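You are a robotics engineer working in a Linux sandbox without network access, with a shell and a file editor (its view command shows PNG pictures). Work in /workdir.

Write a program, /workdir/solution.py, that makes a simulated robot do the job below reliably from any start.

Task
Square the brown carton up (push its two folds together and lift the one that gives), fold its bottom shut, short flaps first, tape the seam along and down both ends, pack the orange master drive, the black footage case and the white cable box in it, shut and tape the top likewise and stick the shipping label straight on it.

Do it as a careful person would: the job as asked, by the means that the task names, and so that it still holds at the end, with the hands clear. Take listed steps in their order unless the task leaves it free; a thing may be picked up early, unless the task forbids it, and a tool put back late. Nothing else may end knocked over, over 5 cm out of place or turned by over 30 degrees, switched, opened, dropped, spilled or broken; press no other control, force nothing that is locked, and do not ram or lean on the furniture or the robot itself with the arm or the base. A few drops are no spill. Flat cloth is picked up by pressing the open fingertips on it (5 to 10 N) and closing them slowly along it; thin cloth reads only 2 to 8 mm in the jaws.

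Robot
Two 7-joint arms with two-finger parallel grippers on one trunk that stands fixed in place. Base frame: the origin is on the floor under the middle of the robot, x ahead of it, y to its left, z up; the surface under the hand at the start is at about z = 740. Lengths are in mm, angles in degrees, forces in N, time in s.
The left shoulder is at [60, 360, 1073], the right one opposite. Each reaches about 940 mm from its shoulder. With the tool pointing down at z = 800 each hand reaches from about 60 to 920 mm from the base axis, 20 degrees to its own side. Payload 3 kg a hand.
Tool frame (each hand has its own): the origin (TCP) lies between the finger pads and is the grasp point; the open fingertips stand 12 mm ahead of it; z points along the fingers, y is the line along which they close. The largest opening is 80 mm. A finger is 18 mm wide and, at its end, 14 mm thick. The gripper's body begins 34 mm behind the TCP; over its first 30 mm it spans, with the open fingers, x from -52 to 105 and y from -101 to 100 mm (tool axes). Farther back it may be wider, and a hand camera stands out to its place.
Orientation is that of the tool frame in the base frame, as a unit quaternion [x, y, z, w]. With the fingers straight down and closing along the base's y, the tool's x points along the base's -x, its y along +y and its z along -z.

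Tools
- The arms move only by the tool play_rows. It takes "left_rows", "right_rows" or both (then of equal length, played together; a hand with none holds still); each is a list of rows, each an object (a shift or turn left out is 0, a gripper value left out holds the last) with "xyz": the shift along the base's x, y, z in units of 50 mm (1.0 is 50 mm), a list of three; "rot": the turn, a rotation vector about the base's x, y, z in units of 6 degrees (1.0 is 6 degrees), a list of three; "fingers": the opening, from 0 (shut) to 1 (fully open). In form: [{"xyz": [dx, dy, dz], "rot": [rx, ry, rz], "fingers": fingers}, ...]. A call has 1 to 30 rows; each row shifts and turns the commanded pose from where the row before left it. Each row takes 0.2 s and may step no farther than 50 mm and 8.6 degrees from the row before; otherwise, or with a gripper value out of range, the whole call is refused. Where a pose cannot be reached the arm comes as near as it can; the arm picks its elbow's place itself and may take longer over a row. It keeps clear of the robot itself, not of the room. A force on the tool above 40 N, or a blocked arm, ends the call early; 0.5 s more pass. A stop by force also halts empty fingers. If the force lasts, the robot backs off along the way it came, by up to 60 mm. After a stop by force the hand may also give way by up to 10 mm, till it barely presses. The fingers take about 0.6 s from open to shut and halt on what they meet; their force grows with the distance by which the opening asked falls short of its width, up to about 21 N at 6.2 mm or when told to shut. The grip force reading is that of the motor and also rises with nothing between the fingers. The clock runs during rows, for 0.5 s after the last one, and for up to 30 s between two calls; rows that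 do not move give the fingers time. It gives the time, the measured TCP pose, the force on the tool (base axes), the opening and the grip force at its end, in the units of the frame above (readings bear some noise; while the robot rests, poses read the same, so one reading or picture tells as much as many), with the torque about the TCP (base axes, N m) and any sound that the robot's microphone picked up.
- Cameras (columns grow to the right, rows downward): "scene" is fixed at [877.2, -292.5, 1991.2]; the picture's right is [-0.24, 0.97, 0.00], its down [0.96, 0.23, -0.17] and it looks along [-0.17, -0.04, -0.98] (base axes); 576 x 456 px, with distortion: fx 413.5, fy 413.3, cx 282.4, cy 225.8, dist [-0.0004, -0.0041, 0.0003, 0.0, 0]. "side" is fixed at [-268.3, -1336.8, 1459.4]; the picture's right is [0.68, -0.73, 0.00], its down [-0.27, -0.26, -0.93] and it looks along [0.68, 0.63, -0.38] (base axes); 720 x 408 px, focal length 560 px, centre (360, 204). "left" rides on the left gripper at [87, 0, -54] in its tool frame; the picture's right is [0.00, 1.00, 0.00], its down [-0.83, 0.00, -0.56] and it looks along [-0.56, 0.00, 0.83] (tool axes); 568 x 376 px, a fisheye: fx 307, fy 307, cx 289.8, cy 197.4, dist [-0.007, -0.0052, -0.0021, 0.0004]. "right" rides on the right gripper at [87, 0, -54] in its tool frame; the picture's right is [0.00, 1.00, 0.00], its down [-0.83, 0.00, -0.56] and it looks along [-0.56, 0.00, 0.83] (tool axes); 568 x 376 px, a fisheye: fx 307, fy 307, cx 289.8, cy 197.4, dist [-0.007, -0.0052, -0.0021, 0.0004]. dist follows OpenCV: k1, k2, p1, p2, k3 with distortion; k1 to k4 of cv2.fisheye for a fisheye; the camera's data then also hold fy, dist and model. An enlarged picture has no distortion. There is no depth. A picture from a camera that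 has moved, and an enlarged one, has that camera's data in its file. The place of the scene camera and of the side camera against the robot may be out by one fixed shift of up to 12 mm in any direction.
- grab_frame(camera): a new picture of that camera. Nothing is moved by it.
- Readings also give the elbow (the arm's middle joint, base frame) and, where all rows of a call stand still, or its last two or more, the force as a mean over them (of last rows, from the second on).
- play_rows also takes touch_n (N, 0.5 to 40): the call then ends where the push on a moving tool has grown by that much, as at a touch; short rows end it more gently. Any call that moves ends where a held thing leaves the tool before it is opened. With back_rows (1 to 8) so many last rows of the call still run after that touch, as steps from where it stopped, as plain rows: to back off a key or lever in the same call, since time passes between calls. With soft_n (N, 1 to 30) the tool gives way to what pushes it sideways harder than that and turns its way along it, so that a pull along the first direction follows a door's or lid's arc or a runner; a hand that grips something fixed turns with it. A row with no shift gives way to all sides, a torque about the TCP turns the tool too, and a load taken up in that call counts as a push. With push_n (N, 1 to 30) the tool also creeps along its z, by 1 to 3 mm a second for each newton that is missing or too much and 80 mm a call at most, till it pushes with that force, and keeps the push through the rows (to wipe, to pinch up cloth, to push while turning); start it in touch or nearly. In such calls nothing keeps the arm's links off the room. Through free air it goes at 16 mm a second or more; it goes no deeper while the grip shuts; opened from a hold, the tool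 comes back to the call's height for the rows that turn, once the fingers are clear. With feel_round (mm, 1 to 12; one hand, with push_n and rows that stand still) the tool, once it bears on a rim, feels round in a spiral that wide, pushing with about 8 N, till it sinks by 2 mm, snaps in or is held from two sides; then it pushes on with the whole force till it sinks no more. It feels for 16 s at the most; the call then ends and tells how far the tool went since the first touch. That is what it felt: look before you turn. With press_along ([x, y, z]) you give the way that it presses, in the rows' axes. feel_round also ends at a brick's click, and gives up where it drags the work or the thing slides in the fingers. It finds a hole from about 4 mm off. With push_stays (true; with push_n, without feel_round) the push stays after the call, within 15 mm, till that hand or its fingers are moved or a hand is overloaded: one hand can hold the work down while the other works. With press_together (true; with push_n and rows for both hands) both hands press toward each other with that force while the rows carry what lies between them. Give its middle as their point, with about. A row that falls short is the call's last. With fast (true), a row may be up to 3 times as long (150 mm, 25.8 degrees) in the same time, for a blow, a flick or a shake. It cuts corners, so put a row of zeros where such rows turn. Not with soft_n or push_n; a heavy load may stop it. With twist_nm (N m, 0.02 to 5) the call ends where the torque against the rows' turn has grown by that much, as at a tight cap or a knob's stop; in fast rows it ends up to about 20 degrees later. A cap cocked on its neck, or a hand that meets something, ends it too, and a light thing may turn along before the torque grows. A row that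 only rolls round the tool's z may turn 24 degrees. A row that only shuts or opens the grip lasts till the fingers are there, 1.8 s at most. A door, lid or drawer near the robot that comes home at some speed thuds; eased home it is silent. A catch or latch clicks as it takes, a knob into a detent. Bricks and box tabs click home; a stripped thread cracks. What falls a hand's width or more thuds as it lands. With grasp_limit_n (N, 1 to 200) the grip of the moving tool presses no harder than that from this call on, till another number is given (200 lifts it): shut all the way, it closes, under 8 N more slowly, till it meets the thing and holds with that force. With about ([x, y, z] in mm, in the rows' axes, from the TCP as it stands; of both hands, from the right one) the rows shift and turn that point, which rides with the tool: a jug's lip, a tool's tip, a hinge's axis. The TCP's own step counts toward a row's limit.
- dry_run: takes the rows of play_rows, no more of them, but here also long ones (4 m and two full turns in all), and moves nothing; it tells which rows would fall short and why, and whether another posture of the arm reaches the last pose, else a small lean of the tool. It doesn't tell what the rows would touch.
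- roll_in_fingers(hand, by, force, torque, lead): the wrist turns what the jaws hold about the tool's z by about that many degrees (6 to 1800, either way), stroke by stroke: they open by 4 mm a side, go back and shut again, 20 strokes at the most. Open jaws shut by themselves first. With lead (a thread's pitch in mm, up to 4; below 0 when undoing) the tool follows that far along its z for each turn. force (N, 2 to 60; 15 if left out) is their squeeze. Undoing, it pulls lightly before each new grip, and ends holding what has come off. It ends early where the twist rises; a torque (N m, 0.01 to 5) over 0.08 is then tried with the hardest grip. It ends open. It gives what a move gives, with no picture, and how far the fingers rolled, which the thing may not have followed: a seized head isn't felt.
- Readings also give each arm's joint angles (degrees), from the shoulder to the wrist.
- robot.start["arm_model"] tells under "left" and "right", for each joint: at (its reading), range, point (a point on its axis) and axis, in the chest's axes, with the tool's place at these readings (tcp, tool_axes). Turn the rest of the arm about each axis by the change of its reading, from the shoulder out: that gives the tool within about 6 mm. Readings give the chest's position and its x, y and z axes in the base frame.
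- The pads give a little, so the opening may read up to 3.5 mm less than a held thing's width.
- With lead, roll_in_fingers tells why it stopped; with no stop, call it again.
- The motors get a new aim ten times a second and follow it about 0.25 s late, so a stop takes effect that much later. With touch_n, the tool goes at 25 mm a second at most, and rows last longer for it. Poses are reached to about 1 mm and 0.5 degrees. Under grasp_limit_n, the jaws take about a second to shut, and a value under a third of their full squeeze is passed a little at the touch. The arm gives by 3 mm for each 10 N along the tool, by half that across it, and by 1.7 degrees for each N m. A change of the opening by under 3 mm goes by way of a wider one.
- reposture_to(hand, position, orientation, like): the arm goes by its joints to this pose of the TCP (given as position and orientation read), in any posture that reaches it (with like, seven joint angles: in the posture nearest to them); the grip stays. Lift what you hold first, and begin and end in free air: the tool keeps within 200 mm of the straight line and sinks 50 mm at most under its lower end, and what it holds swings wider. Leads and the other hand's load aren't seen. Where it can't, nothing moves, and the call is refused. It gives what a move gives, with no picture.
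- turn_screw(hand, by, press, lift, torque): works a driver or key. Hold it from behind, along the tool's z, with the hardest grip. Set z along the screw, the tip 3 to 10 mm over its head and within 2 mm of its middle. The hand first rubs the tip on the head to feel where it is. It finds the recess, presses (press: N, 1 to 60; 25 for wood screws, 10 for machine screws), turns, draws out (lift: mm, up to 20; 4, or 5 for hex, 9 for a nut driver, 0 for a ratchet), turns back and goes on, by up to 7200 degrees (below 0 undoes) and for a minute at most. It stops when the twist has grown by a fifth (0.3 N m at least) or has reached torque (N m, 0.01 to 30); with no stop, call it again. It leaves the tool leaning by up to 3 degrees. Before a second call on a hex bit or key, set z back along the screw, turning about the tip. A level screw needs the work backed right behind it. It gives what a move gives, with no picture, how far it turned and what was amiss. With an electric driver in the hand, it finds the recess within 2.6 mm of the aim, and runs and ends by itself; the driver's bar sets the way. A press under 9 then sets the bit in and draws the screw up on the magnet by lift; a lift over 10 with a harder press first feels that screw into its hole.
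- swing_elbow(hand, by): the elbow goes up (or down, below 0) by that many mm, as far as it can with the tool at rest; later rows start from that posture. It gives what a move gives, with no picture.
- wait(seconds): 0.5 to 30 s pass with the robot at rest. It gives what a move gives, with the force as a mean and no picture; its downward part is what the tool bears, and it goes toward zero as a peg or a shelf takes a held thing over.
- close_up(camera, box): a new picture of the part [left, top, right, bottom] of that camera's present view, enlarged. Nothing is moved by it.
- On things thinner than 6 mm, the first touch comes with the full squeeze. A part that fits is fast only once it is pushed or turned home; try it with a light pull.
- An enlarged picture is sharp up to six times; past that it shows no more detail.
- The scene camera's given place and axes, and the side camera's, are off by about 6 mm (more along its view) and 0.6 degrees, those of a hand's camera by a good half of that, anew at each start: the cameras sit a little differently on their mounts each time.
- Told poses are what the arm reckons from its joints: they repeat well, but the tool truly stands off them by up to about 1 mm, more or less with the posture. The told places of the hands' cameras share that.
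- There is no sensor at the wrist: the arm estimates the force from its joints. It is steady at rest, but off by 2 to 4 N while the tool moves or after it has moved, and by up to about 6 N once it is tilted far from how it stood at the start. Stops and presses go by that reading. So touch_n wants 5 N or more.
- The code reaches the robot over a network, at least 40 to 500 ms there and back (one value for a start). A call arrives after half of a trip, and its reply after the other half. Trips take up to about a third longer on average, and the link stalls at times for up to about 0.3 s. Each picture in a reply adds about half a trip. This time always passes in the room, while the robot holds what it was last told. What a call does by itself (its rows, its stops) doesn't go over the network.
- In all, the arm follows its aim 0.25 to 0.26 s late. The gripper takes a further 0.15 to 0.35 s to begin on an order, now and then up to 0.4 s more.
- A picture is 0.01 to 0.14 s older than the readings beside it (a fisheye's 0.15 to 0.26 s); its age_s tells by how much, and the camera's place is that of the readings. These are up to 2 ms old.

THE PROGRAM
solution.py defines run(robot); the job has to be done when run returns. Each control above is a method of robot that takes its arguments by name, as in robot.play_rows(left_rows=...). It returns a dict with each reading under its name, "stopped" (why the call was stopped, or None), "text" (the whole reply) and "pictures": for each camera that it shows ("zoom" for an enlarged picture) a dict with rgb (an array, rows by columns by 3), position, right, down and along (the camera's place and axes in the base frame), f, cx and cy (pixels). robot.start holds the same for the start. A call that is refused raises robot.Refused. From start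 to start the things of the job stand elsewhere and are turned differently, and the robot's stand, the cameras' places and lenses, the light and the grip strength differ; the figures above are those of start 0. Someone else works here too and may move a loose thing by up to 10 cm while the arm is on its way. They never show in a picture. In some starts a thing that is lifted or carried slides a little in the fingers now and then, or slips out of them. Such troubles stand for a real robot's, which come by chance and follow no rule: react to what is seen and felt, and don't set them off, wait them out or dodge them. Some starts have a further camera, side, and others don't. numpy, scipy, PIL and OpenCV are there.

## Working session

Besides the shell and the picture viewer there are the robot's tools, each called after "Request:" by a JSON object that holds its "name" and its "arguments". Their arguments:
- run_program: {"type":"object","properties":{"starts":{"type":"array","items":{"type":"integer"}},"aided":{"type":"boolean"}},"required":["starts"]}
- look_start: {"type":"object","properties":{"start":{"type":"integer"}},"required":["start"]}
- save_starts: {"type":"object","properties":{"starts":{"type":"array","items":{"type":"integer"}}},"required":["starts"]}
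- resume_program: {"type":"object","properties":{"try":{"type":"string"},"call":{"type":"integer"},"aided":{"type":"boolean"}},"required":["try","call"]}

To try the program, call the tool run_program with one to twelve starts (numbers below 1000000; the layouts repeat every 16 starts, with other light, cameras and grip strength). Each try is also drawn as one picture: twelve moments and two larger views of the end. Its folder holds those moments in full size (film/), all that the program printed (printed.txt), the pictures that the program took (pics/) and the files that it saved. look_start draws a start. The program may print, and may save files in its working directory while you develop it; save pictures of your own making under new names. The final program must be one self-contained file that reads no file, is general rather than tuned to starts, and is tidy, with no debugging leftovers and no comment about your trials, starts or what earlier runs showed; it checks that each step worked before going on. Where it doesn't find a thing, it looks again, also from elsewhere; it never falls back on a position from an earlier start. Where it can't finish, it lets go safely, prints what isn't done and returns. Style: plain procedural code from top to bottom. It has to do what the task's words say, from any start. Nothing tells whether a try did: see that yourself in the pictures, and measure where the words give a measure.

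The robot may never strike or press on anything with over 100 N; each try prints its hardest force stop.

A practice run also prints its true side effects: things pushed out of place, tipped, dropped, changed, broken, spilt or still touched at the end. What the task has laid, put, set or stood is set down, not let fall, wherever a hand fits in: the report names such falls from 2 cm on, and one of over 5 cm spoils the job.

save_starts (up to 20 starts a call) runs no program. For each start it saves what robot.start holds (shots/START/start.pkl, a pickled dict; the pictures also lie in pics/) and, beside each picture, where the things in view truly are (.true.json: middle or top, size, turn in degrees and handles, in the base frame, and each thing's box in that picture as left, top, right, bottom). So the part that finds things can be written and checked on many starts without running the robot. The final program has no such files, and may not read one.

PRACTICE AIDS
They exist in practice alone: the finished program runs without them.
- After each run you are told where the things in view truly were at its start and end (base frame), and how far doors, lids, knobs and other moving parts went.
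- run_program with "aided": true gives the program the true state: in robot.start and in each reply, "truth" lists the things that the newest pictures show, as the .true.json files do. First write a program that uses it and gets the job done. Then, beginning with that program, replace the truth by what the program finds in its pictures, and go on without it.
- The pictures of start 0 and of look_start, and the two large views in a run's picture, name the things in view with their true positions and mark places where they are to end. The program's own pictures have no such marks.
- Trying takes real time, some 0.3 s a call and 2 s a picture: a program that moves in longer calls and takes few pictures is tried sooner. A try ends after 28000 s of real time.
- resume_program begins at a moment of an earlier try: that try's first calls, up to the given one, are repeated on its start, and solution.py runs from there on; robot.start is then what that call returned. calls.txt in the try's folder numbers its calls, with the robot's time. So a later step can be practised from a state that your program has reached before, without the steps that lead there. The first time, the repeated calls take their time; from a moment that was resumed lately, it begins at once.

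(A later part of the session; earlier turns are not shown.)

```bash
cd /workdir && cat src/extra.py && cat src/dbg.py && cat src/z_run.py
```

```text
def drop_test(kind):
    ready_gun(); take_gun()
    p = vec(*state['gun'][:2], 0)
    if kind == 'mirror':
        go('right', (p + (0, 0, 1000), rot(X, 80) @ DOWN), (p + (0, -10, 850), rot(X, 130) @ DOWN), may_stop=True)
    else:
        axes = np.column_stack([-Z, X, -Y])
        go('right', (p + (-20, 30, 1060), axes @ DOWN), (p + (10, 30, 980), rot(Y, -kind) @ axes @ DOWN), may_stop=True)
    note('drop', 'r', q=True); fingers(80, 'right', may_stop=True); let_go(); dbg_side()
def tape_test(middle):
    find_carton(standing_shape(middle, 90, SPRUNG_ANGLE))
    while KINDS:
        drop_test(KINDS.pop(0))
    ready_gun(); dbg_side()
KINDS = ['mirror', 60]
STEPS[4] = ('test', tape_test, ON_FLAPS)


# ================= development aids
import pickle, os, time
np.set_printoptions(precision=1, suppress=True, linewidth=220)
D = {'truth': {}, 'fresh': set(), 'base': 0, 'n': 0, 'fits': 0, 't0': time.time()}
def fm(v, n=0): return ','.join(f'{x:.{n}f}' for x in v)
def dbg(*a):
    with open('log.txt', 'a') as f: print(*a, file=f)
def dbg_reply(control, r):
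    D['n'] += 1
    if r.get('truth'):
        D['fresh'] = {t['name'] for t in r['truth']}
        for t in r['truth']:
            D['truth'][t['name']] = t
            if 'carton' not in t['name'] and 'centre' in t:
                was = D.setdefault('was', {}).setdefault(t['name'], (t['centre'], D['n'])); d = np.subtract(t['centre'], was[0])
                inhand = any(np.linalg.norm(np.subtract(r.get(h + '_position', state['reply'][h + '_position']), t['centre'])) < 70 for h in state['held'])
                if np.linalg.norm(d) > 3.5 and not inhand: dbg(f"   [{was[1]}-{D['n']}] SHIFTED {t['name']} by {fm(d)} to {fm(t['centre'])} yaw {t.get('yaw')} tilt {t.get('tilt')}")
                D['was'][t['name']] = (t['centre'] if np.linalg.norm(d) > 3.5 else was[0], D['n'])
    extra = {k: v for k, v in r.items() if not k.startswith(('left_', 'right_', 'chest', 'left joints', 'right joints', 'stop')) and k not in ('text', 'time', 'truth', 'pictures') and not (k == 'heard' and not v.replace('rip', '').strip(', '))}
    if extra and control not in ('grab_frame', 'close_up'): dbg(f"   [{D['n']}] extra", str(extra)[:230])
    if r.get('stopped') and 'changed by as much' not in r['stopped']: dbg(f"   [{D['n']}] STOP", r['stopped'][:120])
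def tstr():
    T = D['truth']
    s = ' '.join(''.join(w[0] for w in n.split()[2:4]) + f"{T[n]['now']:.0f}" for n in sorted(D['fresh']) if 'now' in T[n] and 'carton' in n and abs(T[n]['now']) > 2.5 and n.split()[2:] not in (['back', 'wall'], ['left', 'wall']))
    return s
def note(tag, hands='lr', q=False):
    r = state['reply']; out = f"[{D['n']}] {tag}"
    for h in hands:
        h = {'l': 'left', 'r': 'right'}[h]
        p, R = measured(h); e = Rotation.from_matrix(R @ state['aim'][h][1].T).magnitude() * 57.3; d = p - state['aim'][h][0]
        out += f" |{h[0]} {fm(p)}" + (f" d{fm(d)}" if np.abs(d).max() > 1.5 else '') + (f" e{e:.1f}" if e > .8 else '') + f" F{fm(force(h))}" + (f" o{opening(h):.0f}" if 0.5 < opening(h) < 79 else '')
        if q: out += ' q' + fm(r[h + '_joint angles'])
    n = state['heard'].count('rip')
    dbg(out, tstr(), f'rip{n}' if n and 'right' in state['held'] else '')
def dbg_fit(view, shape, v, c):
    im = np.ascontiguousarray(view['rgb'][..., ::-1])
    for p in shape(*v[3:]): cv2.polylines(im, [(cv2.convexHull(project(view, at(v, p)).astype(np.float32)) * 16).astype(np.int32)], True, (255, 255, 0), 1, cv2.LINE_AA, 4)
    cv2.putText(im, f"{D['n']} {c:.2f}", (5, 25), 0, .8, (255, 0, 255), 2)
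    cv2.imwrite(f"fit{D['n']:03d}.jpg", im); D['view'] = view
def true_carton():
    T = D['truth']; F = D['fresh']
    for a, b in (('brown carton', 'brown carton back wall'), ('brown carton left wall', 'brown carton right wall')):
        if a in F and b in F: return (np.array(T[a]['centre']) + T[b]['centre']) / 2
def dbg_carton(view, shape, fit, cs):
    t = true_carton(); T = D['truth']; dbg_fit(view, shape, fit, max(cs))
    s = f" err {fm(fit[:2] - t[:2], 1)} z{t[2]:.0f}" if t is not None else ''
    if 'brown carton' in D['fresh']: s += f" yaw {T['brown carton']['yaw']}"
    for n in ITEMS:
        if n in D['fresh'] and n not in state['items']: s += f" {n[:2]}:{fm(within(fit, T[n]['centre']))}/{wrap(T[n]['yaw'] - fit[2], 180):.0f}"
    dbg(f"[{D['n']}] carton {fm(fit, 1)} c{fm(cs, 2)}" + s, tstr())
def dbg_bared(n):
    if n > 3: dbg(f"   [{D['n']}] bared", n)
def dbg_item(name, spot, c):
    t = D['truth'].get(name) if name in D['fresh'] else None
    dbg(f"   {name[:5]} {fm(spot)} c{c:.2f}" + (f" err {fm(spot[:2] - t['centre'][:2], 1)},{wrap(spot[2] - t['yaw'] - 90, 180):.0f}" if t else ''))
def dbg_step(number, name):
    if RESUME and not D.get('resumed'):
        if number < RESUME[1]: return False
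        saved, n = pickle.load(open(f'/workdir/runs/{RESUME[0]}/state{number}.pkl', 'rb'))
        state.update({k: v for k, v in saved.items() if k != 'lifted' or isinstance(v, set)}); D['n'] = n; D['resumed'] = True
    if number > LAST + 1: return False
    pickle.dump(({k: v for k, v in state.items() if k != 'robot'}, D['n']), open(f'state{number}.pkl', 'wb'))
    dbg(f"== {number} {name} [call {D['n']}] t={state['reply'].get('time')} real={time.time() - D['t0']:.0f}")
    return number <= LAST
def dbg_crash(tag):
    import traceback, sys
    dbg(f"{tag} [{D['n']}]", repr(sys.exc_info()[1])[:200], ' < '.join(f'{f.name}:{f.lineno}' for f in traceback.extract_tb(sys.exc_info()[2])[::-1]))
    note('then', q=True); call('grab_frame', camera='side' if 'side' in state['robot'].start.get('pictures', {'side': 0}) else 'scene')
def dbg_label():
    call('close_up', camera='side', box=[200, 60, 520, 300]) if 'side' in D.setdefault('cams', state['robot'].start.get('pictures', {})) else call('grab_frame', camera='scene')
    t = D['truth'].get('shipping label')
    if t and 'shipping label' in D['fresh']: dbg('   label', {k: v for k, v in t.items() if k not in ('name', 'box', 'size', 'boxes')}, 'in carton', within(lengthwise(), t['centre']), round(wrap(t['yaw'] + 90 - lengthwise()[2], 180), 1))
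def dbg_low(tag, value, usual):
    if value < usual: dbg(f"   [{D['n']}] LOW {tag} {value:.2f}")
def dbg_true(name):
    t = D['truth'].get(name) if name in D['fresh'] else None
    return f"true {fm(t['centre'])} yaw {t.get('yaw')} tilt {t.get('tilt')}" if t else ''
def dbg_side():
    if 'side' in D.setdefault('cams', state['robot'].start.get('pictures', {})) or RESUME:
        try: v = look('side'); cv2.imwrite(f"side{D['n']:03d}.jpg", look_closer(v, vec(620, -450, 880), 300)['rgb'][..., ::-1])
        except state['robot'].Refused: pass
DETAIL = False
def dbg_gun(say=True):
    if not DETAIL: return ''
    if say: look('right')
    t = D['truth'].get('red tape gun')
    if 'red tape gun' not in D['fresh']: return ''
    p, R = measured('right'); c, h = ((np.array(v) - p) @ R @ DOWN for v in (t['centre'], t['handles'][0]))
    s = f"g{fm(c)} a{np.degrees(np.arctan2(*(c - h)[1::-1])) - 10.3:.0f},{np.degrees(np.arctan2(*(c - h)[2::-2])):.0f}"
    if say: dbg('  ', s)
    return s
def dbg_roller(stages, options, gun_pose, spot, top, reach):
    for st in stages:
        n = len(state['heard']); x, z, lean = st[:3]
        go('right', gun_pose(*st), **options); r = state['reply']
        p, R = measured('right'); g = within(spot, p + R @ DOWN.T @ reach) - top * Z
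        if options['step'] < 20 or st is stages[-1]:
            dbg(f"[{D['n']}] {x - np.sign(x) * 123.6 * (abs(x) > 90):.0f},{z},{lean} d{g[0] - x:.1f},{g[2] - z:.1f} F{fm((force('right') @ rot(Z, spot[2]))[::2])} T{(vec(*r['right_wrist_torque']) @ rot(Z, spot[2]))[1]:.2f} o{opening('right'):.1f}", dbg_gun(False), 'b' + fm(within(spot, D['truth']['brown carton']['centre'])[:1]) if 'brown carton' in D['fresh'] else '', state['heard'][n:])

# ---------------------------------------------------------------- the job

def look_round():
    park()
    find_mat()
    calibrate()
    park()
    find_mat()


STEPS = [
    ('look round', look_round),
    ('square the carton up', square_up),
    ('stand the carton bottom up', stand_bottom_up),
    ('fold the bottom shut', fold_shut, ON_FLAPS),
    ('tape the bottom', tape_seam, ON_FLAPS),
    ('turn the carton over', turn_over),
    *((f'pack the {name}', pack_item, name) for name in ITEMS),
    ('fold the top shut', fold_shut, ON_BOTTOM),
    ('tape the top', tape_seam, ON_BOTTOM),
    ('stick the label on', stick_label),
]


def succeeds(name, step, *arguments):
    try:
        step(*arguments)
    except (Unfinished, state['robot'].Refused) as trouble:
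        print(f'Could not {name}: {trouble}')
        dbg_crash('RETRY')  #D
        return False
    except Exception:  #D
        dbg_crash('CRASH')  #D
        raise  #D
    return True


def run(robot):
    state.update(robot=robot, reply=robot.start, heard='', correction=np.zeros(6), items=dict.fromkeys(ITEMS),
                 views={}, seen={}, prints={}, held={}, lifted=set(), doubted=np.zeros(3), contents=vec(700, 0))
    state['aim'] = {hand: measured(hand) for hand in SIDE}
    for number, step in enumerate(STEPS):
        if not dbg_step(number, step[0]): continue  #D
        failures, state['begun'] = 0, set()
        while not succeeds(*step):
            failures += 1
            if not succeeds('let go', let_go) or failures == 4:
                print('Not done: ' + '; '.join(name for name, *_ in STEPS[number:]))
                return
```

```bash
cd /workdir && cat src/a_base.py src/b_motion.py src/c_vision.py
```

```text
"""Squares up a flat carton, shuts and tapes its bottom, packs it, shuts and tapes its top and labels it.

Lengths are in mm, angles in degrees. A pose is (position, rotation matrix); a spot is (x, y, yaw) on the table.
"""
import cv2
import numpy as np
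from scipy.ndimage import map_coordinates
from scipy.optimize import least_squares, minimize
from scipy.spatial.transform import Rotation

X, Y, Z = np.eye(3)
DOWN = np.diag([-1.0, 1.0, -1.0])
SIDE = {'left': 1, 'right': -1}
SHOULDER = {'left': (60, 360), 'right': (60, -360)}

TABLE, MAT = 740.0, 744.0
MAT_SIZE = (370, 960)

# The carton: card thickness, half its inside, half its walls' height (to the long and the short flaps' creases).
CARD = 3.6
HALF_LONG, HALF_SHORT = 120.0, 85.0
LONG_CREASE, SHORT_CREASE, FLAP = 51.0, 47.0, 85.0
FLAT_SIZE = (2 * (HALF_LONG + HALF_SHORT), 2 * (LONG_CREASE + FLAP))
LYING_ANGLE, SPRUNG_ANGLE = 70, 55  # where the opened walls and the folded long flaps spring back to

# Height of the walls' middle as the carton lies on a long wall or a short one, or stands on flaps or on its bottom.
ON_LONG_WALL = MAT + HALF_SHORT + CARD
ON_SHORT_WALL = MAT + HALF_LONG + CARD
ON_FLAPS = MAT + LONG_CREASE + FLAP
ON_BOTTOM = MAT + LONG_CREASE + CARD / 2

ITEMS = {
    'orange master drive': dict(size=(105, 56, 22), tone='warm', sticker=36),
    'black footage case': dict(size=(85, 50, 24), tone='dark', sticker=31),
    'white cable box': dict(size=(110, 52, 32), tone='bright', sticker=0),
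}
CARRY_Z = ON_BOTTOM + LONG_CREASE + FLAP + 48
LABEL_SIZE, LABEL_TAB, LABEL_Z = (114, 76), 38, 819.0
FINGER_FACE = np.array([9.0, 0.0, 2.0])

# Parts of the tape gun, seen from a point on its handle: x toward the roller, y toward the roll.
ROLLER, ROLL, HANDLE = np.array([[178.0, -35, 0], [73, 25, 0], [-49.5, 0, 0]])
ROLLER_RADIUS, ROLL_RADIUS, ROLL_WIDTH, GUN_GRIP, GUN_Z = 12.0, 54.0, 50.0, 11.0, 768.0
# The ways that it can lie: how far it is rolled about its handle, and how steeply the handle then rises.
READY, ON_ROLL, ON_ROLLER, UPSIDE_DOWN = STANCES = (0, 0), (-90, 21), (90, 7), (180, 0)

state = {}


class Unfinished(Exception):
    """A step could not be done."""


# ---------------------------------------------------------------- geometry

def vec(*values):
    return np.array(values, float)


def rot(axis, angle):
    return Rotation.from_rotvec(np.radians(angle) * np.asarray(axis, float) / np.linalg.norm(axis)).as_matrix()


def sin(angle):
    return np.sin(np.radians(angle))


def cos(angle):
    return np.cos(np.radians(angle))


def wrap(angle, period=360):
    return (angle + period / 2) % period - period / 2


def at(spot, points):
    """Points given in a spot's own axes, in the base frame."""
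    c, s = cos(spot[2]), sin(spot[2])
    return np.asarray(points, float) @ np.array([[c, s, 0], [-s, c, 0], [0, 0, 1]]) + (spot[0], spot[1], 0)


def within(spot, points):
    """Points of the base frame in a spot's own axes."""
    return (np.asarray(points, float) - (spot[0], spot[1], 0)) @ rot(Z, spot[2])


def pose_at(spot, position, rotation):
    return at(spot, position), rot(Z, spot[2]) @ rotation


def near(spot, other, distance, angle):
    return np.linalg.norm(spot[:2] - other[:2]) < distance and abs(wrap(spot[2] - other[2], 180)) < angle


def block(length, width, *heights):
    """Corners of a centred rectangle at each of the heights."""
    return np.array([(i * length / 2, j * width / 2, z) for z in heights for i in (-1, 1) for j in (-1, 1)])


# ---------------------------------------------------------------- moving

def call(control, **arguments):
    reply = getattr(state['robot'], control)(**arguments)
    if control not in ('grab_frame', 'close_up'):
        state.update(reply=reply, views={})
    state['heard'] += str(reply.get('heard', ''))
    dbg_reply(control, reply)  #D
    return reply


def require(condition, trouble):
    if not condition:
        raise Unfinished(trouble)


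def measured(hand):
    reply = state['reply']
    return vec(*reply[hand + '_position']), Rotation.from_quat(reply[hand + '_orientation']).as_matrix()


def force(hand):
    return vec(*state['reply'][hand + '_wrist_force'])


def opening(hand):
    return state['reply'][hand + '_opening']


def moved(pose, offset):
    return pose[0] + offset, pose[1]


def by_tips(position, rotation):
    """The pose that has the fingertips at the position."""
    return position - 12 * rotation[:, 2], rotation


def raised(poses, height):
    return {hand: moved(pose, height * Z) for hand, pose in poses.items()}


def move(*ways, step=40, turn=8, grip=None, may_stop=False, **options):
    """Takes the hands through the ways, each a pose for every moving hand. Tells whether they got to the end."""
    hands = list(ways[0])
    track = {hand: [state['aim'][hand]] for hand in hands}
    rows = {hand: [] for hand in hands}
    for way in ways:
        legs = {hand: (way[hand][0] - track[hand][-1][0],
                       Rotation.from_matrix(way[hand][1] @ track[hand][-1][1].T).as_rotvec(degrees=True))
                for hand in hands}
        count = max(1, *(int(np.ceil(max(np.linalg.norm(d) / step, np.linalg.norm(w) / turn))) for d, w in legs.values()))
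        for hand, (distance, angle) in legs.items():
            row = {'xyz': (distance / count / 50).tolist(), 'rot': (angle / count / 6).tolist()}
            if grip is not None:
                row['fingers'] = (grip[hand] if isinstance(grip, dict) else grip) / 80
            rows[hand] += [row] * count
            twist = Rotation.from_rotvec(angle / count, degrees=True).as_matrix()
            for _ in range(count):
                position, rotation = track[hand][-1]
                track[hand].append((position + distance / count, twist @ rotation))
    total = len(rows[hands[0]])
    for first in range(0, total, 30):
        reply = call('play_rows', **{hand + '_rows': rows[hand][first:first + 30] for hand in hands}, **options)
        trouble = reply['stopped'] or next((key for key in reply if 'out of reach' in key), None)
        for hand in SIDE if reply['stopped'] else hands:
            state['aim'][hand] = measured(hand) if trouble else track[hand][min(first + 30, total)]
        if trouble:
            require(may_stop, trouble)
            return False
    return True


def go(hand, *poses, **options):
    return move(*({hand: pose} for pose in poses), **options)


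def shift(hand, offset, **options):
    return go(hand, moved(state['aim'][hand], offset), **options)


def fingers(width, *hands, **options):
    return move({hand: state['aim'][hand] for hand in hands}, grip=width, **options)


def touch(hand, offset, step=1.0, push=6):
    """Creeps by the offset at most. Tells whether the hand met something."""
    return not shift(hand, offset, step=step, touch_n=push, may_stop=True)


def pressing(hand, direction, push):
    """Options for a move that presses that way, on top of what the hand reads now that it is free."""
    return dict(push_n=float(np.clip(push - force(hand) @ direction, 3, 15)), press_along=direction.tolist())


def reposture(hand, pose, like):
    reply = call('reposture_to', hand=hand, position=pose[0].tolist(), like=list(like),
                 orientation=Rotation.from_matrix(pose[1]).as_quat().tolist())
    state['aim'][hand] = measured(hand) if reply['stopped'] else pose
    require(not reply['stopped'], reply['stopped'])


def gate(*hands):
    """High poses beside the work, on the way to and from the parking places."""
    return {hand: (vec(440, SIDE[hand] * 540, 1120), rot(Z, SIDE[hand] * 25) @ DOWN) for hand in hands}


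def park():
    """Takes both arms out of the scene camera's sight, and into the posture that all steps begin with."""
    places = {hand: (vec(150, s * 740, 1120), rot(Z, s * 75) @ DOWN) for hand, s in SIDE.items()}
    places = {hand: pose for hand, pose in places.items() if np.linalg.norm(state['aim'][hand][0] - pose[0]) > 10}
    if places:
        move(gate(*places), places, step=49, may_stop=True)
    for hand, pose in places.items():
        reposture(hand, pose, (-74, -30, 0, 140, 0, 70, 0))


def grasp(hand, name, width, release):
    """Shuts the fingers on a thing of that width, and notes where it lies and how wide to open them again."""
    fingers(0, hand, grasp_limit_n=200)
    note('grasp', hand[0])  #D
    state['held'][hand] = dict(pose=state['aim'][hand], posture=state['reply'][hand + '_joint angles'], width=width, release=release)
    require(abs(opening(hand) - width + 1) < 5, f'the {name} is not in the hand')


def carries(hand):
    """Whether the hand has lifted a thing and still has it."""
    held = state['held'].get(hand)
    return held and abs(opening(hand) - held['width']) < 8 and np.linalg.norm(state['aim'][hand][0] - held['pose'][0]) > 5


def put_back(hand):
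    """Sets what the hand holds down where it was taken from."""
    held = state['held'][hand]
    pose = held['pose']
    reposture(hand, moved(pose, 280 * Z), held['posture'])
    go(hand, moved(pose, 60 * Z), step=30)
    if go(hand, moved(pose, 14 * Z), step=10, may_stop=True):
        touch(hand, -14 * Z, step=1.5)
    fingers(held['release'], hand, may_stop=True)
    del state['held'][hand]
    go(hand, moved(pose, pose[1] @ (14, 0, -5)), moved(pose, 200 * Z), step=25, may_stop=True)


def let_go():
    """Backs both hands off the work, puts back what they hold and parks them."""
    state['held'] = {hand: state['held'][hand] for hand in SIDE if carries(hand)}
    for hand in ('right', 'left'):
        if hand not in state['held']:
            fingers(min(opening(hand) + 30, 80), hand, may_stop=True)
        position, rotation = state['aim'][hand]
        clear = position - 15 * rotation[:, 2] + 5 * Z
        rise = max((1180 if hand in state['held'] else 1060) - clear[2], 30)
        go(hand, (clear, rotation), (clear + rise * Z, rotation), step=15, may_stop=True)
    for hand in list(state['held']):
        put_back(hand)
    park()

# ---------------------------------------------------------------- pictures

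def project(view, points):
    """Picture coordinates of points in the base frame."""
    x, y, z = np.moveaxis((np.asarray(points, float) - view['position']) @ view['axes'], -1, 0)
    k = view.get('dist')
    if view.get('model') == 'fisheye':
        radius = np.hypot(x, y) + 1e-9
        angle = np.arctan2(radius, z)
        scale = angle * np.polyval([k[3], k[2], k[1], k[0], 1], angle ** 2) / radius
    elif k is not None:
        scale = np.polyval([k[4], k[1], k[0], 1], np.minimum((x * x + y * y) / z ** 2, 1.5)) / z
    else:
        scale = 1 / z
    return np.stack([view['cx'] + view['f'] * x * scale, view['cy'] + view.get('fy', view['f']) * y * scale], -1) - 0.5


def as_view(picture, correction=np.zeros(6)):
    """A picture with its camera's place and axes, shifted and turned by the correction."""
    axes = np.column_stack([picture['right'], picture['down'], picture['along']])
    turn = Rotation.from_rotvec(correction[3:], degrees=True).as_matrix()
    return dict(picture, position=picture['position'] + correction[:3], axes=turn @ axes)


def tone(view, kind):
    """How saturated, warm, green and so on each pixel is. Ratios make contrasts independent of the light."""
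    if kind == 'saturated':
        r, _, b = np.moveaxis(cv2.GaussianBlur(view['rgb'].astype(np.float32), (0, 0), 2), -1, 0)
        return (r - b) / (r + b + 2)
    r, g, b = np.moveaxis(np.log(view['rgb'].astype(np.float32) + 12), -1, 0)
    return {'warm': r - b, 'green': g - r, 'red': r - g, 'crimson': r - 2 * g + b, 'yellow': g - b,
            'bright': (r + b) / 2, 'dark': -g}[kind]


def sample(view, kind, points):
    """The picture's tone at points of the base frame."""
    return map_coordinates(tone(view, kind), project(view, points).T[::-1], order=1, mode='nearest').T


def region(view, corners):
    """Which pixels lie inside the corners' outline."""
    hull = cv2.convexHull(np.round(project(view, corners)).astype(np.int32))
    return cv2.fillConvexPoly(np.zeros(view['rgb'].shape[:2], np.uint8), hull, 1) > 0


def rectify(view, image, centre, rows, columns, reach, grain):
    """The image redrawn on a square of a plane, grain mm a pixel; NaN where the picture does not show it."""
    steps = np.arange(-round(reach / grain), round(reach / grain) + 1) * grain
    points = centre + steps[:, None, None] * rows + steps[None, :, None] * columns
    pixels = project(view, points).astype(np.float32)
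    return cv2.remap(image, pixels[..., 0], pixels[..., 1], cv2.INTER_LINEAR, borderValue=np.nan), points


def print_on(view, spot, height, reach):
    """The fine detail of a level square round the spot, a millimetre a pixel."""
    image, axes = cv2.GaussianBlur(tone(view, 'bright'), (0, 0), 1), rot(Z, spot[2])
    flat = np.nan_to_num(rectify(view, image, at(spot, height * Z), axes[:, 0], axes[:, 1], reach + 8, 1)[0], nan=image.mean())
    return (cv2.GaussianBlur(flat, (0, 0), 1.2) - cv2.GaussianBlur(flat, (0, 0), 3))[8:-8, 8:-8]


def likeness(name, view, spot, height, slack):
    """How well the print seen on a thing earlier matches the picture, at most slack mm from the spot."""
    pattern = state['prints'][name]
    shown = print_on(view, spot, height, len(pattern) // 2 + slack)
    return max(cv2.matchTemplate(cv2.resize(shown, None, fx=scale, fy=scale), pattern, cv2.TM_CCOEFF_NORMED).max()
               for scale in (0.92, 0.96, 1, 1.04, 1.08))


def find_patches(view, kind, patches, centre, reach, yaws=range(-90, 90, 6), allowed=None, grain=3):
    """Spot and contrast of the best match for level rectangles (u, v, length, width) that stand out on all sides."""
    image = tone(view, kind)
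    margin = np.abs(patches).max() + 5 * grain
    best = (None, -np.inf)
    for yaw in yaws:
        flat, points = rectify(view, image, centre, rot(Z, yaw) @ X, rot(Z, yaw) @ Y, reach + margin, grain)
        inner, outer = np.nan_to_num(flat, nan=image.min()), np.nan_to_num(flat, nan=np.median(image))
        contrasts = []
        for patch in np.array(patches) / grain:
            half = np.round(patch[2:] / 2).astype(int)
            for step, size in (((1, 0), (2 * half[1] - 1, 3)), ((0, 1), (3, 2 * half[0] - 1))):
                bands = cv2.blur(inner, size), cv2.blur(outer, size)
                for sign in (-1, 1):
                    inside, outside = (np.roll(band, -np.round(patch[:2] + sign * (half + gap) * step).astype(int), (0, 1))
                                       for band, gap in zip(bands, (-2, 3)))
                    contrasts.append(inside - outside)
        response = np.sort(np.reshape(contrasts, (-1, 4, *flat.shape)), 1)[:, :2].mean(1).min(0)
        response[np.linalg.norm(points - centre, axis=-1) > reach] = -9
        if allowed:
            response[~allowed(points)] = -9
        index = np.unravel_index(response.argmax(), response.shape)
        if response[index] > best[1]:
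            best = (vec(*points[index][:2], yaw), float(response[index]))
    return best


def outline(view, corners):
    """Points along the edges of the corners' outline in the picture, with each edge's outward normal and length."""
    pixels = project(view, corners)
    hull = pixels[cv2.convexHull(pixels.astype(np.float32), returnPoints=False)[:, 0]]
    edges = np.roll(hull, -1, 0) - hull
    lengths = np.linalg.norm(edges, axis=1) + 1e-9
    return hull[:, None] + edges[:, None] * np.linspace(0.06, 0.94, 24)[:, None], edges[:, ::-1] * (1, -1) / lengths[:, None], lengths


def outline_contrast(view, image, parts, offset, creases):
    """Inner less outer tone along the parts' common outline; with creases, the steps of tone along all their outlines."""
    outlines = [outline(view, part) for part in parts]
    total = weight = 1e-9
    for points, normals, lengths in outlines:
        inner, outer = (map_coordinates(image, (points + s * offset * normals[:, None]).T[::-1], order=1, mode='nearest').T
                        for s in (-1, 1))
        shown = np.ones(inner.shape)
        for others, outward, _ in outlines:
            if others is not points and not creases:
                beyond = (points + normals[:, None]) @ outward.T - np.sum(others[:, 0] * outward, 1)
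                shown *= np.clip(beyond.max(-1) / 2, 0, 1)
        contrasts = np.sum((inner - outer) * shown, 1) / (shown.sum(1) + 1e-9)
        total += np.tanh(2 * (np.abs(contrasts) if creases else contrasts)) / 2 @ (lengths * shown.mean(1))
        weight += lengths @ shown.mean(1)
    return total / weight


def fit_outline(view, kind, shape, guesses, blurs=(8, 4, 1.5), creases=False):
    """Moves the spot, and the shape's own further values, until the shape's outlines lie on edges of the picture.

    Gives the values and the mean contrast along the outlines.
    """
    image, guesses = tone(view, kind), np.atleast_2d(guesses).astype(float)
    values = guesses[0]
    corners = shape(*values[3:])[0]
    per_mm = view['f'] / np.linalg.norm(at(values, corners.mean(0)) - view['position'])
    units = np.ones(len(values))
    units[2:] = np.degrees(2 / np.ptp(corners[:, :2], axis=0).max())

    def misfit(trial, blurred, offset):
        return -outline_contrast(view, blurred, [at(trial, part) for part in shape(*trial[3:])], offset, creases)

    for blur in blurs:
        blurred = cv2.GaussianBlur(image, (0, 0), 0.7 * blur * per_mm)
        offset = max(blur * per_mm, 1)
        values = min(guesses, key=lambda guess: misfit(guess, blurred, offset))
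        simplex = np.vstack([values, values + np.diag(units) * blur])
        result = minimize(misfit, values, (blurred, offset), 'Nelder-Mead',
                          options={'initial_simplex': simplex, 'xatol': 0.05, 'fatol': 1e-4})
        guesses = [result.x]
    dbg_fit(view, shape, result.x, -result.fun)  #D
    return result.x, -result.fun


def find_fingers(view, position, rotation):
    """Where the upper face of the shut fingertips shows in the picture, or None."""
    grain = 0.4
    flat, points = rectify(view, view['rgb'].min(2).astype(np.float32), position + rotation @ FINGER_FACE,
                           rotation[:, 2], rotation[:, 1], 64, grain)
    template = np.zeros((111, 151), np.float32)
    finger = np.array([(8.2, 9), (13.4, 9), (13.4, -8), (24.5, -25), (24.5, -28), (19.6, -28), (8.2, -10.5)])
    for s in (-1, 1):
        cv2.fillPoly(template, [np.round((finger * (s, 1) / grain + (75, 70)) * 16).astype(np.int32)], 1, shift=4)
    match = cv2.matchTemplate(np.nan_to_num(flat), cv2.GaussianBlur(template, (0, 0), 1), cv2.TM_CCOEFF_NORMED)
    _, best, _, (column, row) = cv2.minMaxLoc(match)
    return project(view, points[row + 70, column + 75]) if best > 0.5 else None


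def camera_correction(sightings):
    """The shift and turn of the camera that best explain (picture, point, pixel) sightings."""
    def residuals(correction):
        misses = [(project(as_view(picture, correction), point) - pixel)
                  * np.linalg.norm(point - picture['position']) / picture['f'] for picture, point, pixel in sightings]
        return np.r_[np.ravel(misses) / 0.6, correction[:3] / 8, correction[3:] / 0.8]

    return least_squares(residuals, np.zeros(6), loss='soft_l1', f_scale=2).x
```

```bash
cd /workdir && cat src/d_find.py
```

```text
# ---------------------------------------------------------------- finding things

def camera_view(camera, picture):
    return dict(as_view(picture, state['correction'] * (camera == 'scene')), camera=camera, picture=picture)


def look(camera='scene'):
    """The camera's picture of things as they have been since the last move."""
    if camera not in state['views']:
        state['views'][camera] = camera_view(camera, call('grab_frame', camera=camera)['pictures'][camera])
    return state['views'][camera]


def look_closer(view, point, radius):
    """An enlarged picture, from the view's camera, of what lies within the radius of the point."""
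    size = vec(*view['rgb'].shape[1::-1])
    half = size / 2 * min(1, 2 * view['f'] * radius / np.linalg.norm(point - view['position']) / size.min())
    middle = np.clip(project(view, point), half, size - half)
    reply = call('close_up', camera=view['camera'], box=[int(v) for v in (*(middle - half), *(middle + half))])
    return camera_view(view['camera'], reply['pictures']['zoom'])


def looks(name, place):
    """Pictures in which to seek a thing until it is found: the scene camera's, then a hand's from both sides of the place."""
    park()
    yield look()
    hand = 'left' if place[1] > -100 else 'right'
    for side in (-90, 90):
        dbg('   LOOK AGAIN', name)  #D
        above = vec(min(place[0], 600), place[1] + side, 1130), rot(Y, 20) @ DOWN
        move(gate(hand), {hand: above}, step=49, grip=80, may_stop=True)
        yield look(hand)
    raise Unfinished(f'the {name} is not to be seen')


def remember(name, spot, parts):
    """Keeps the scene camera's picture of a thing that has been found."""
    park()
    state['seen'][name] = look(), at(spot, np.vstack(parts))


def check_unmoved(name):
    """Raises if mat has come bare where the thing was last seen."""
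    before, corners = state['seen'][name]
    old, new = tone(before, 'green'), tone(look(), 'green')
    mat = np.percentile(old[region(before, at(state['mat'], block(*MAT_SIZE, MAT)))], 75)
    bared = region(before, corners) & (old < mat - 0.4) & (new > mat - 0.12)
    dbg_bared(cv2.erode(bared.astype(np.uint8), np.ones((2, 2))).sum())  #D
    require(cv2.erode(bared.astype(np.uint8), np.ones((2, 2))).sum() < 25, f'the {name} was moved meanwhile')


def find_mat():
    place = vec(600, -200, MAT)
    for view in looks('packing mat', place):
        spot, contrast = find_patches(view, 'green', [(0, 0, *MAT_SIZE)], place, 400, range(-12, 13, 2), grain=8)
        if contrast > 0.06:
            state['mat'] = fit_outline(view, 'green', lambda: [block(*MAT_SIZE, MAT)], spot, (8, 4))[0]
            return


def calibrate():
    """Shows the scene camera the right hand's fingertips in several places, and corrects the camera's pose."""
    scene, rotation = look(), rot(X, 80) @ rot(Z, -90) @ DOWN
    move(gate('right'), {'right': (vec(450, -450, 1120), rot(X, 40) @ rot(Z, -90) @ DOWN)}, step=49, grip=0)
    sightings = []
    for x, y, z in ((500, -120, 1050), (680, -120, 900), (680, 120, 1050), (500, 120, 880), (590, 0, 860), (590, 0, 1080)):
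        go('right', (vec(x, state['mat'][1] + y, z), rotation), step=49, may_stop=True)
        position, held = measured('right')
        picture = look_closer(scene, position, 80)['picture']
        pixel = find_fingers(as_view(picture), position, held)
        if pixel is not None:
            sightings.append((picture, position + held @ FINGER_FACE, pixel))
    require(len(sightings) >= 4, 'the scene camera does not show the fingers')
    state['correction'] = camera_correction(sightings)


def find_label():
    place = at(state['mat'], (90, 310, LABEL_Z))
    for view in looks('label', place):
        spot, contrast = find_patches(view, 'bright', [(0, 0, *LABEL_SIZE)], place, 130, range(-40, 41, 5))
        if contrast > 0.35:
            view = look_closer(view, at(spot, LABEL_Z * Z), 100)
            state['label'] = fit_outline(view, 'bright', lambda: [block(*LABEL_SIZE, LABEL_Z)], spot, (4, 1.5))[0]
            state['prints']['label'] = print_on(view, state['label'], LABEL_Z, 31)
            return park()


def gun_shape():
    hub = [ROLL + (37 * cos(angle), 37 * sin(angle), GUN_Z + 24) for angle in range(0, 360, 20)]
    return [HANDLE + block(131, 24, GUN_Z - 13, GUN_Z + 9), np.array(hub)]


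def gun_points(stance, points):
    """Where points of the gun are, in its spot's axes, as it lies that way."""
    turn = rot(Y, -stance[1]) @ rot(X, stance[0])
    return np.asarray(points) @ turn.T + (MAT + 12 + 115 * sin(stance[1]) if stance[1] else GUN_Z) * Z


def fit_dropped_gun(view, guesses):
    """Fits the handle for each way that the gun may lie. Gives the stance and spot that have tape where the roll would be."""
    fits = []
    for stance in STANCES:
        handle = gun_points(stance, HANDLE + block(131, 24, -14, 11))
        if stance[1]:
            tape = [(ROLL_RADIUS * cos(stance[0] + a), ROLL_RADIUS * sin(stance[0] + a), w) for a in range(-40, 41, 10) for w in (-16, 0, 16)]
        else:
            tape = [(r * cos(a), r * sin(a), ROLL_WIDTH / 2 * cos(stance[0])) for a in range(40, 141, 10) for r in (44, 49)]
        for start in np.split(np.array(guesses), 2):
            spot = fit_outline(view, 'crimson', lambda: [handle], start, (8, 4, 1.5))[0]
            fits.append((sample(view, 'yellow', at(spot, gun_points(stance, ROLL + tape))).mean(), stance, spot))
    dbg(f"[{D['n']}] gun", *(f'{s[0]}:{fm(v)} c{c:.2f}' for c, s, v in sorted(fits, key=lambda f: -f[0])[:3]), dbg_true('red tape gun'))  #D
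    return max(fits, key=lambda fit: fit[0])[1:]


def find_gun():
    """Finds the tape gun, and tells which way up it lies."""
    dropped = 'tape gun' in state['lifted']
    place = at(state['mat'], (0, -280, GUN_Z))
    for view in looks('tape gun', place):
        handle, contrast = find_patches(view, 'crimson', [(0, 0, 131, 27)], place, 560 if dropped else 330, allowed=on_table)
        dbg_low('handle', contrast, 0.6)  #D
        if contrast > 0.25:
            view = look_closer(view, at(handle, GUN_Z * Z), 200)
            guesses = [(*at((*handle[:2], yaw), -HANDLE)[:2], yaw) for yaw in handle[2] + vec(-4, 0, 4, 176, 180, 184)]
            stance, spot = fit_dropped_gun(view, guesses) if dropped else (READY, guesses)
            if stance == READY:
                spot, contrast = fit_outline(view, 'red', gun_shape, spot, (6, 3, 1.5))
            if contrast > 0.17:
                state['gun'] = vec(*spot[:2], wrap(spot[2]))
                remember('tape gun', spot, gun_shape())
                return stance


def on_table(points):
    return np.abs(within(state['mat'], points)[..., 0] - 100) < MAT_SIZE[0] / 2 + 110


def ground(spot):
    """Height of what an item lies on: the mat, the table, or the edge between them."""
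    inside = np.min(np.divide(MAT_SIZE, 2) - np.abs(within(state['mat'], (*spot[:2], 0))[:2]))
    return np.interp(inside, (-45, 15), (TABLE, MAT))


def item_top(name, spot):
    return ground(spot) + ITEMS[name]['size'][2]


def search_item(name, view, place, allowed):
    """Rough spot and contrast of an item. One with a sticker shows as two patches, unless it has fallen on its face."""
    item = ITEMS[name]
    (length, width, height), sticker = item['size'], item['sticker']
    whole, ends = [(0, 0, length, width)], [(s * (length + sticker) / 4, 0, (length - sticker) / 2, width) for s in (-1, 1)]
    patterns = [whole] if not sticker else [ends, whole] if name in state['lifted'] else [ends]
    return max((find_patches(view, item['tone'], patches, place + (height - 4) * Z, 480, allowed=allowed) for patches in patterns),
               key=lambda found: found[1])


def fit_item(name, view, spot):
    item, base = ITEMS[name], ground(spot)
    length, width, height = item['size']
    if item['sticker']:
        parts = [np.vstack([block(length, width, base + 4, base + height - 4), block(length - 8, width - 8, base, base + height)])]
    else:
        parts = [block(length, width, base, base + height), block(length, width, base + height)]
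    return fit_outline(view, item['tone'], lambda: parts, spot, (5, 2.5, 1), creases=not item['sticker'])[0]


def find_items():
    """Finds the items that are still to be packed."""
    def off_feeder(points):
        return on_table(points) & (np.abs(within(state['label'], points)[..., :2] - (26, 0)).max(-1) > 70)

    place = at(state['mat'], (0, 330, MAT))
    for name in state['items']:
        for view in looks(name, place):
            spot, contrast = search_item(name, view, place, off_feeder)
            if contrast > 0.2:
                view = look_closer(view, at(spot, (MAT + 12) * Z), 100)
                spot = state['items'][name] = fit_item(name, view, spot)
                state['prints'][name] = print_on(view, spot, item_top(name, spot), 20)
                dbg_item(name, spot, contrast)  #D
                break
    park()


def flat_shape():
    return [block(*FLAT_SIZE, MAT + 1, MAT + 12)]


def lying_shape(skew):
    """The opened carton on a long wall, its short walls that far off their usual lean; the spot is the lower wall's."""
    floor = block(2 * HALF_LONG + CARD, FLAT_SIZE[1], MAT + 1)
    return [np.vstack([floor, floor + vec(cos(LYING_ANGLE + skew), 0, sin(LYING_ANGLE + skew)) * 2 * HALF_SHORT + 5 * Z])]


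def flap_point(side, half, crease, angle, radius, gap):
    """A point off the outer face of a flap that is folded in by the angle, and that face's normal."""
    normal = vec(0, side * cos(angle), sin(angle))
    return vec(0, side * (half - radius * sin(angle)), crease + radius * cos(angle)) + normal * (CARD + gap), normal


def standing_shape(middle, short=0, long=0):
    """The carton with its walls' middle at that height and its upper flaps folded in by these angles."""
    def flap(side, half, crease, angle, width):
        return np.array([flap_point(side, half + CARD / 2, middle + crease, angle, radius, -gap * CARD)[0] + x * width / 2 * X
                         for radius in (0, FLAP) for gap in (0.5, 1.5) for x in (-1, 1)])

    parts = [block(2 * (HALF_LONG + CARD) - 1, 2 * (HALF_SHORT + CARD) - 1, MAT + 1, middle + SHORT_CREASE + 1)]
    parts += [flap(s, HALF_SHORT, LONG_CREASE, long, 2 * HALF_LONG - 5) for s in (-1, 1)]
    parts += [flap(s, HALF_LONG, SHORT_CREASE, short, 2 * HALF_SHORT - 7)[:, [1, 0, 2]] for s in (-1, 1)]
    if short == long:
        parts = [np.vstack(parts)]
    return lambda skew: [part + np.outer(part[:, 1] * sin(skew), X) for part in parts]


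def upended_shape(skew):
    """The carton on a short wall, its open top toward the robot."""
    return [block(2 * LONG_CREASE + FLAP, 2 * (HALF_SHORT + CARD), MAT + 1, 2 * ON_SHORT_WALL - MAT) - FLAP / 2 * X
            + np.outer(np.repeat((-1, 1), 4), HALF_LONG * sin(skew) * Y)]


def find_flat_carton():
    """Finds the flat carton; its x runs from the upper short wall to the upper long one, as the slots between the flaps tell."""
    place = at(state['mat'], (MAT + 10) * Z)
    for view in looks('flat carton', place):
        spot, contrast = find_patches(view, 'warm', [(0, 0, *FLAT_SIZE)], place, 300, range(-90, 90, 3), grain=6)
        if contrast > 0.2:
            view = look_closer(view, at(spot, MAT * Z), 270)
            spot = fit_outline(view, 'warm', flat_shape, spot, (8, 4, 2))[0]
            u, v = np.meshgrid(HALF_LONG - HALF_SHORT + np.arange(-12, 13), np.r_[-125:-60:3, 62:125:3])
            profiles = [sample(view, 'dark', at(spot, np.dstack([s * u, v, np.full_like(u, MAT + 11)]))).mean(0) for s in (-1, 1)]
            turned = np.argmax([profile.max() - np.median(profile) for profile in profiles])
            state['carton'] = vec(*spot[:2], wrap(spot[2] + 90 + 180 * turned) - 90)
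            dbg('flat', state['carton'])  #D
            return remember('carton', spot, flat_shape())


def find_carton(*shapes):
    """Finds the carton near where it was left. Tells whether it is more like the first of the shapes than like the others."""
    place, offsets = at(state['carton'], ON_FLAPS * Z), range(-100, 101, 25)
    guesses = [(*state['carton'] + (x, y, yaw), 0) for x in offsets for y in offsets for yaw in (0, -12, 12, -24, 24)]
    for view in looks('carton', place):
        view = look_closer(view, place, 260)
        rough = fit_outline(view, 'warm', shapes[0], guesses, (12,))[0]
        fits = [fit_outline(view, 'warm', shape, rough, (5, 1.5)) for shape in shapes]
        best = np.argmax([contrast for _, contrast in fits])
        fit, contrast = fits[best]
        dbg_carton(view, shapes[best], fit, [contrast for _, contrast in fits])  #D
        if contrast > 0.14:
            state.update(carton=fit[:3], skew=fit[3])
            remember('carton', fit, shapes[best](fit[3]))
            return best == 0


def tape_contrast(view, places, along):
    """How much warmer, or brighter with glare, the seam shows at each of these places than the card on both sides."""
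    patch = np.array([u * along + v * Y for u in range(-8, 9, 2) for v in range(-10, 11, 2)])
    patches = at(lengthwise(), [[place + y * Y + patch for y in (-44, 0, 44)] for place in places])
    tones = [np.median(sample(view, kind, patches), axis=-1) for kind in ('warm', 'bright')]
    return np.max([np.min(values[:, 1:2] - values[:, ::2], axis=1) for values in tones], axis=0)


def seam_places(top):
    return [vec(x, 0, top) for x in range(-100, 101, 20)]


# ---------------------------------------------------------------- room to work

def fixtures():
    """The label feeder and the tape gun as blocks, each (spot, length, width, top)."""
    def part(spot, offset, *size):
        return (vec(*at(spot, offset)[:2], spot[2]), *size)

    label, gun = state['label'], state['gun']
    return [(label, *LABEL_SIZE, LABEL_Z), part(label, 26 * X, 120, 120, LABEL_Z),
            part(gun, HANDLE, 140, 24, GUN_Z + 13), part(gun, ROLLER + (-25, 12, 0), 75, 50, GUN_Z + 24),
            *(part(gun, ROLL, 108 * cos(angle), 108 * sin(angle), GUN_Z + 24) for angle in (15, 35, 55, 75))]


def item_blocks(without=None):
    return [(spot, *ITEMS[name]['size'][:2], MAT + ITEMS[name]['size'][2])
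            for name, spot in state['items'].items() if name != without]


def obstacles(without=None):
    return fixtures() + item_blocks(without)


def clearance(points, blocks):
    """The least distance of the points from the blocks; below zero if one lies inside."""
    least = np.inf
    for spot, length, width, top in blocks:
        outside = np.abs(within(spot, points)) - (length / 2, width / 2, top)
        least = min(least, np.min(np.linalg.norm(np.maximum(outside, 0), axis=-1) + np.minimum(outside.max(-1), 0)))
    return least


def hand_points(pose, width):
    """Points on the outside of a hand whose fingers are that far apart."""
    points = [(x, s * (width / 2 + y), z) for x in (-10, 10) for s in (-1, 1) for y, z in ((0, 12), (14, 12), (25, -25))]
    points += [(s * x, y, z) for s in (-1, 1) for y in range(-100, 101, 20) for x, z in ((20, -34), (30, -108))]
    points += [(x, y, z) for y in (-15, 15) for x, z in ((-52, -40), (60, -60), (99, -46), (112, -62))]
    points += [(r * cos(angle), r * sin(angle), z) for r, z in ((55, -150), (110, -190)) for angle in range(0, 360, 30)]
    return pose[0] + np.array(points) @ pose[1].T


def rim_points(spot, length, width):
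    """Points round the foot of a rectangle."""
    along = np.linspace(-0.5, 0.5, 17)
    return at(spot, [(u * length, v * width, MAT) for u in along for v in along if max(abs(u), abs(v)) == 0.5])
```

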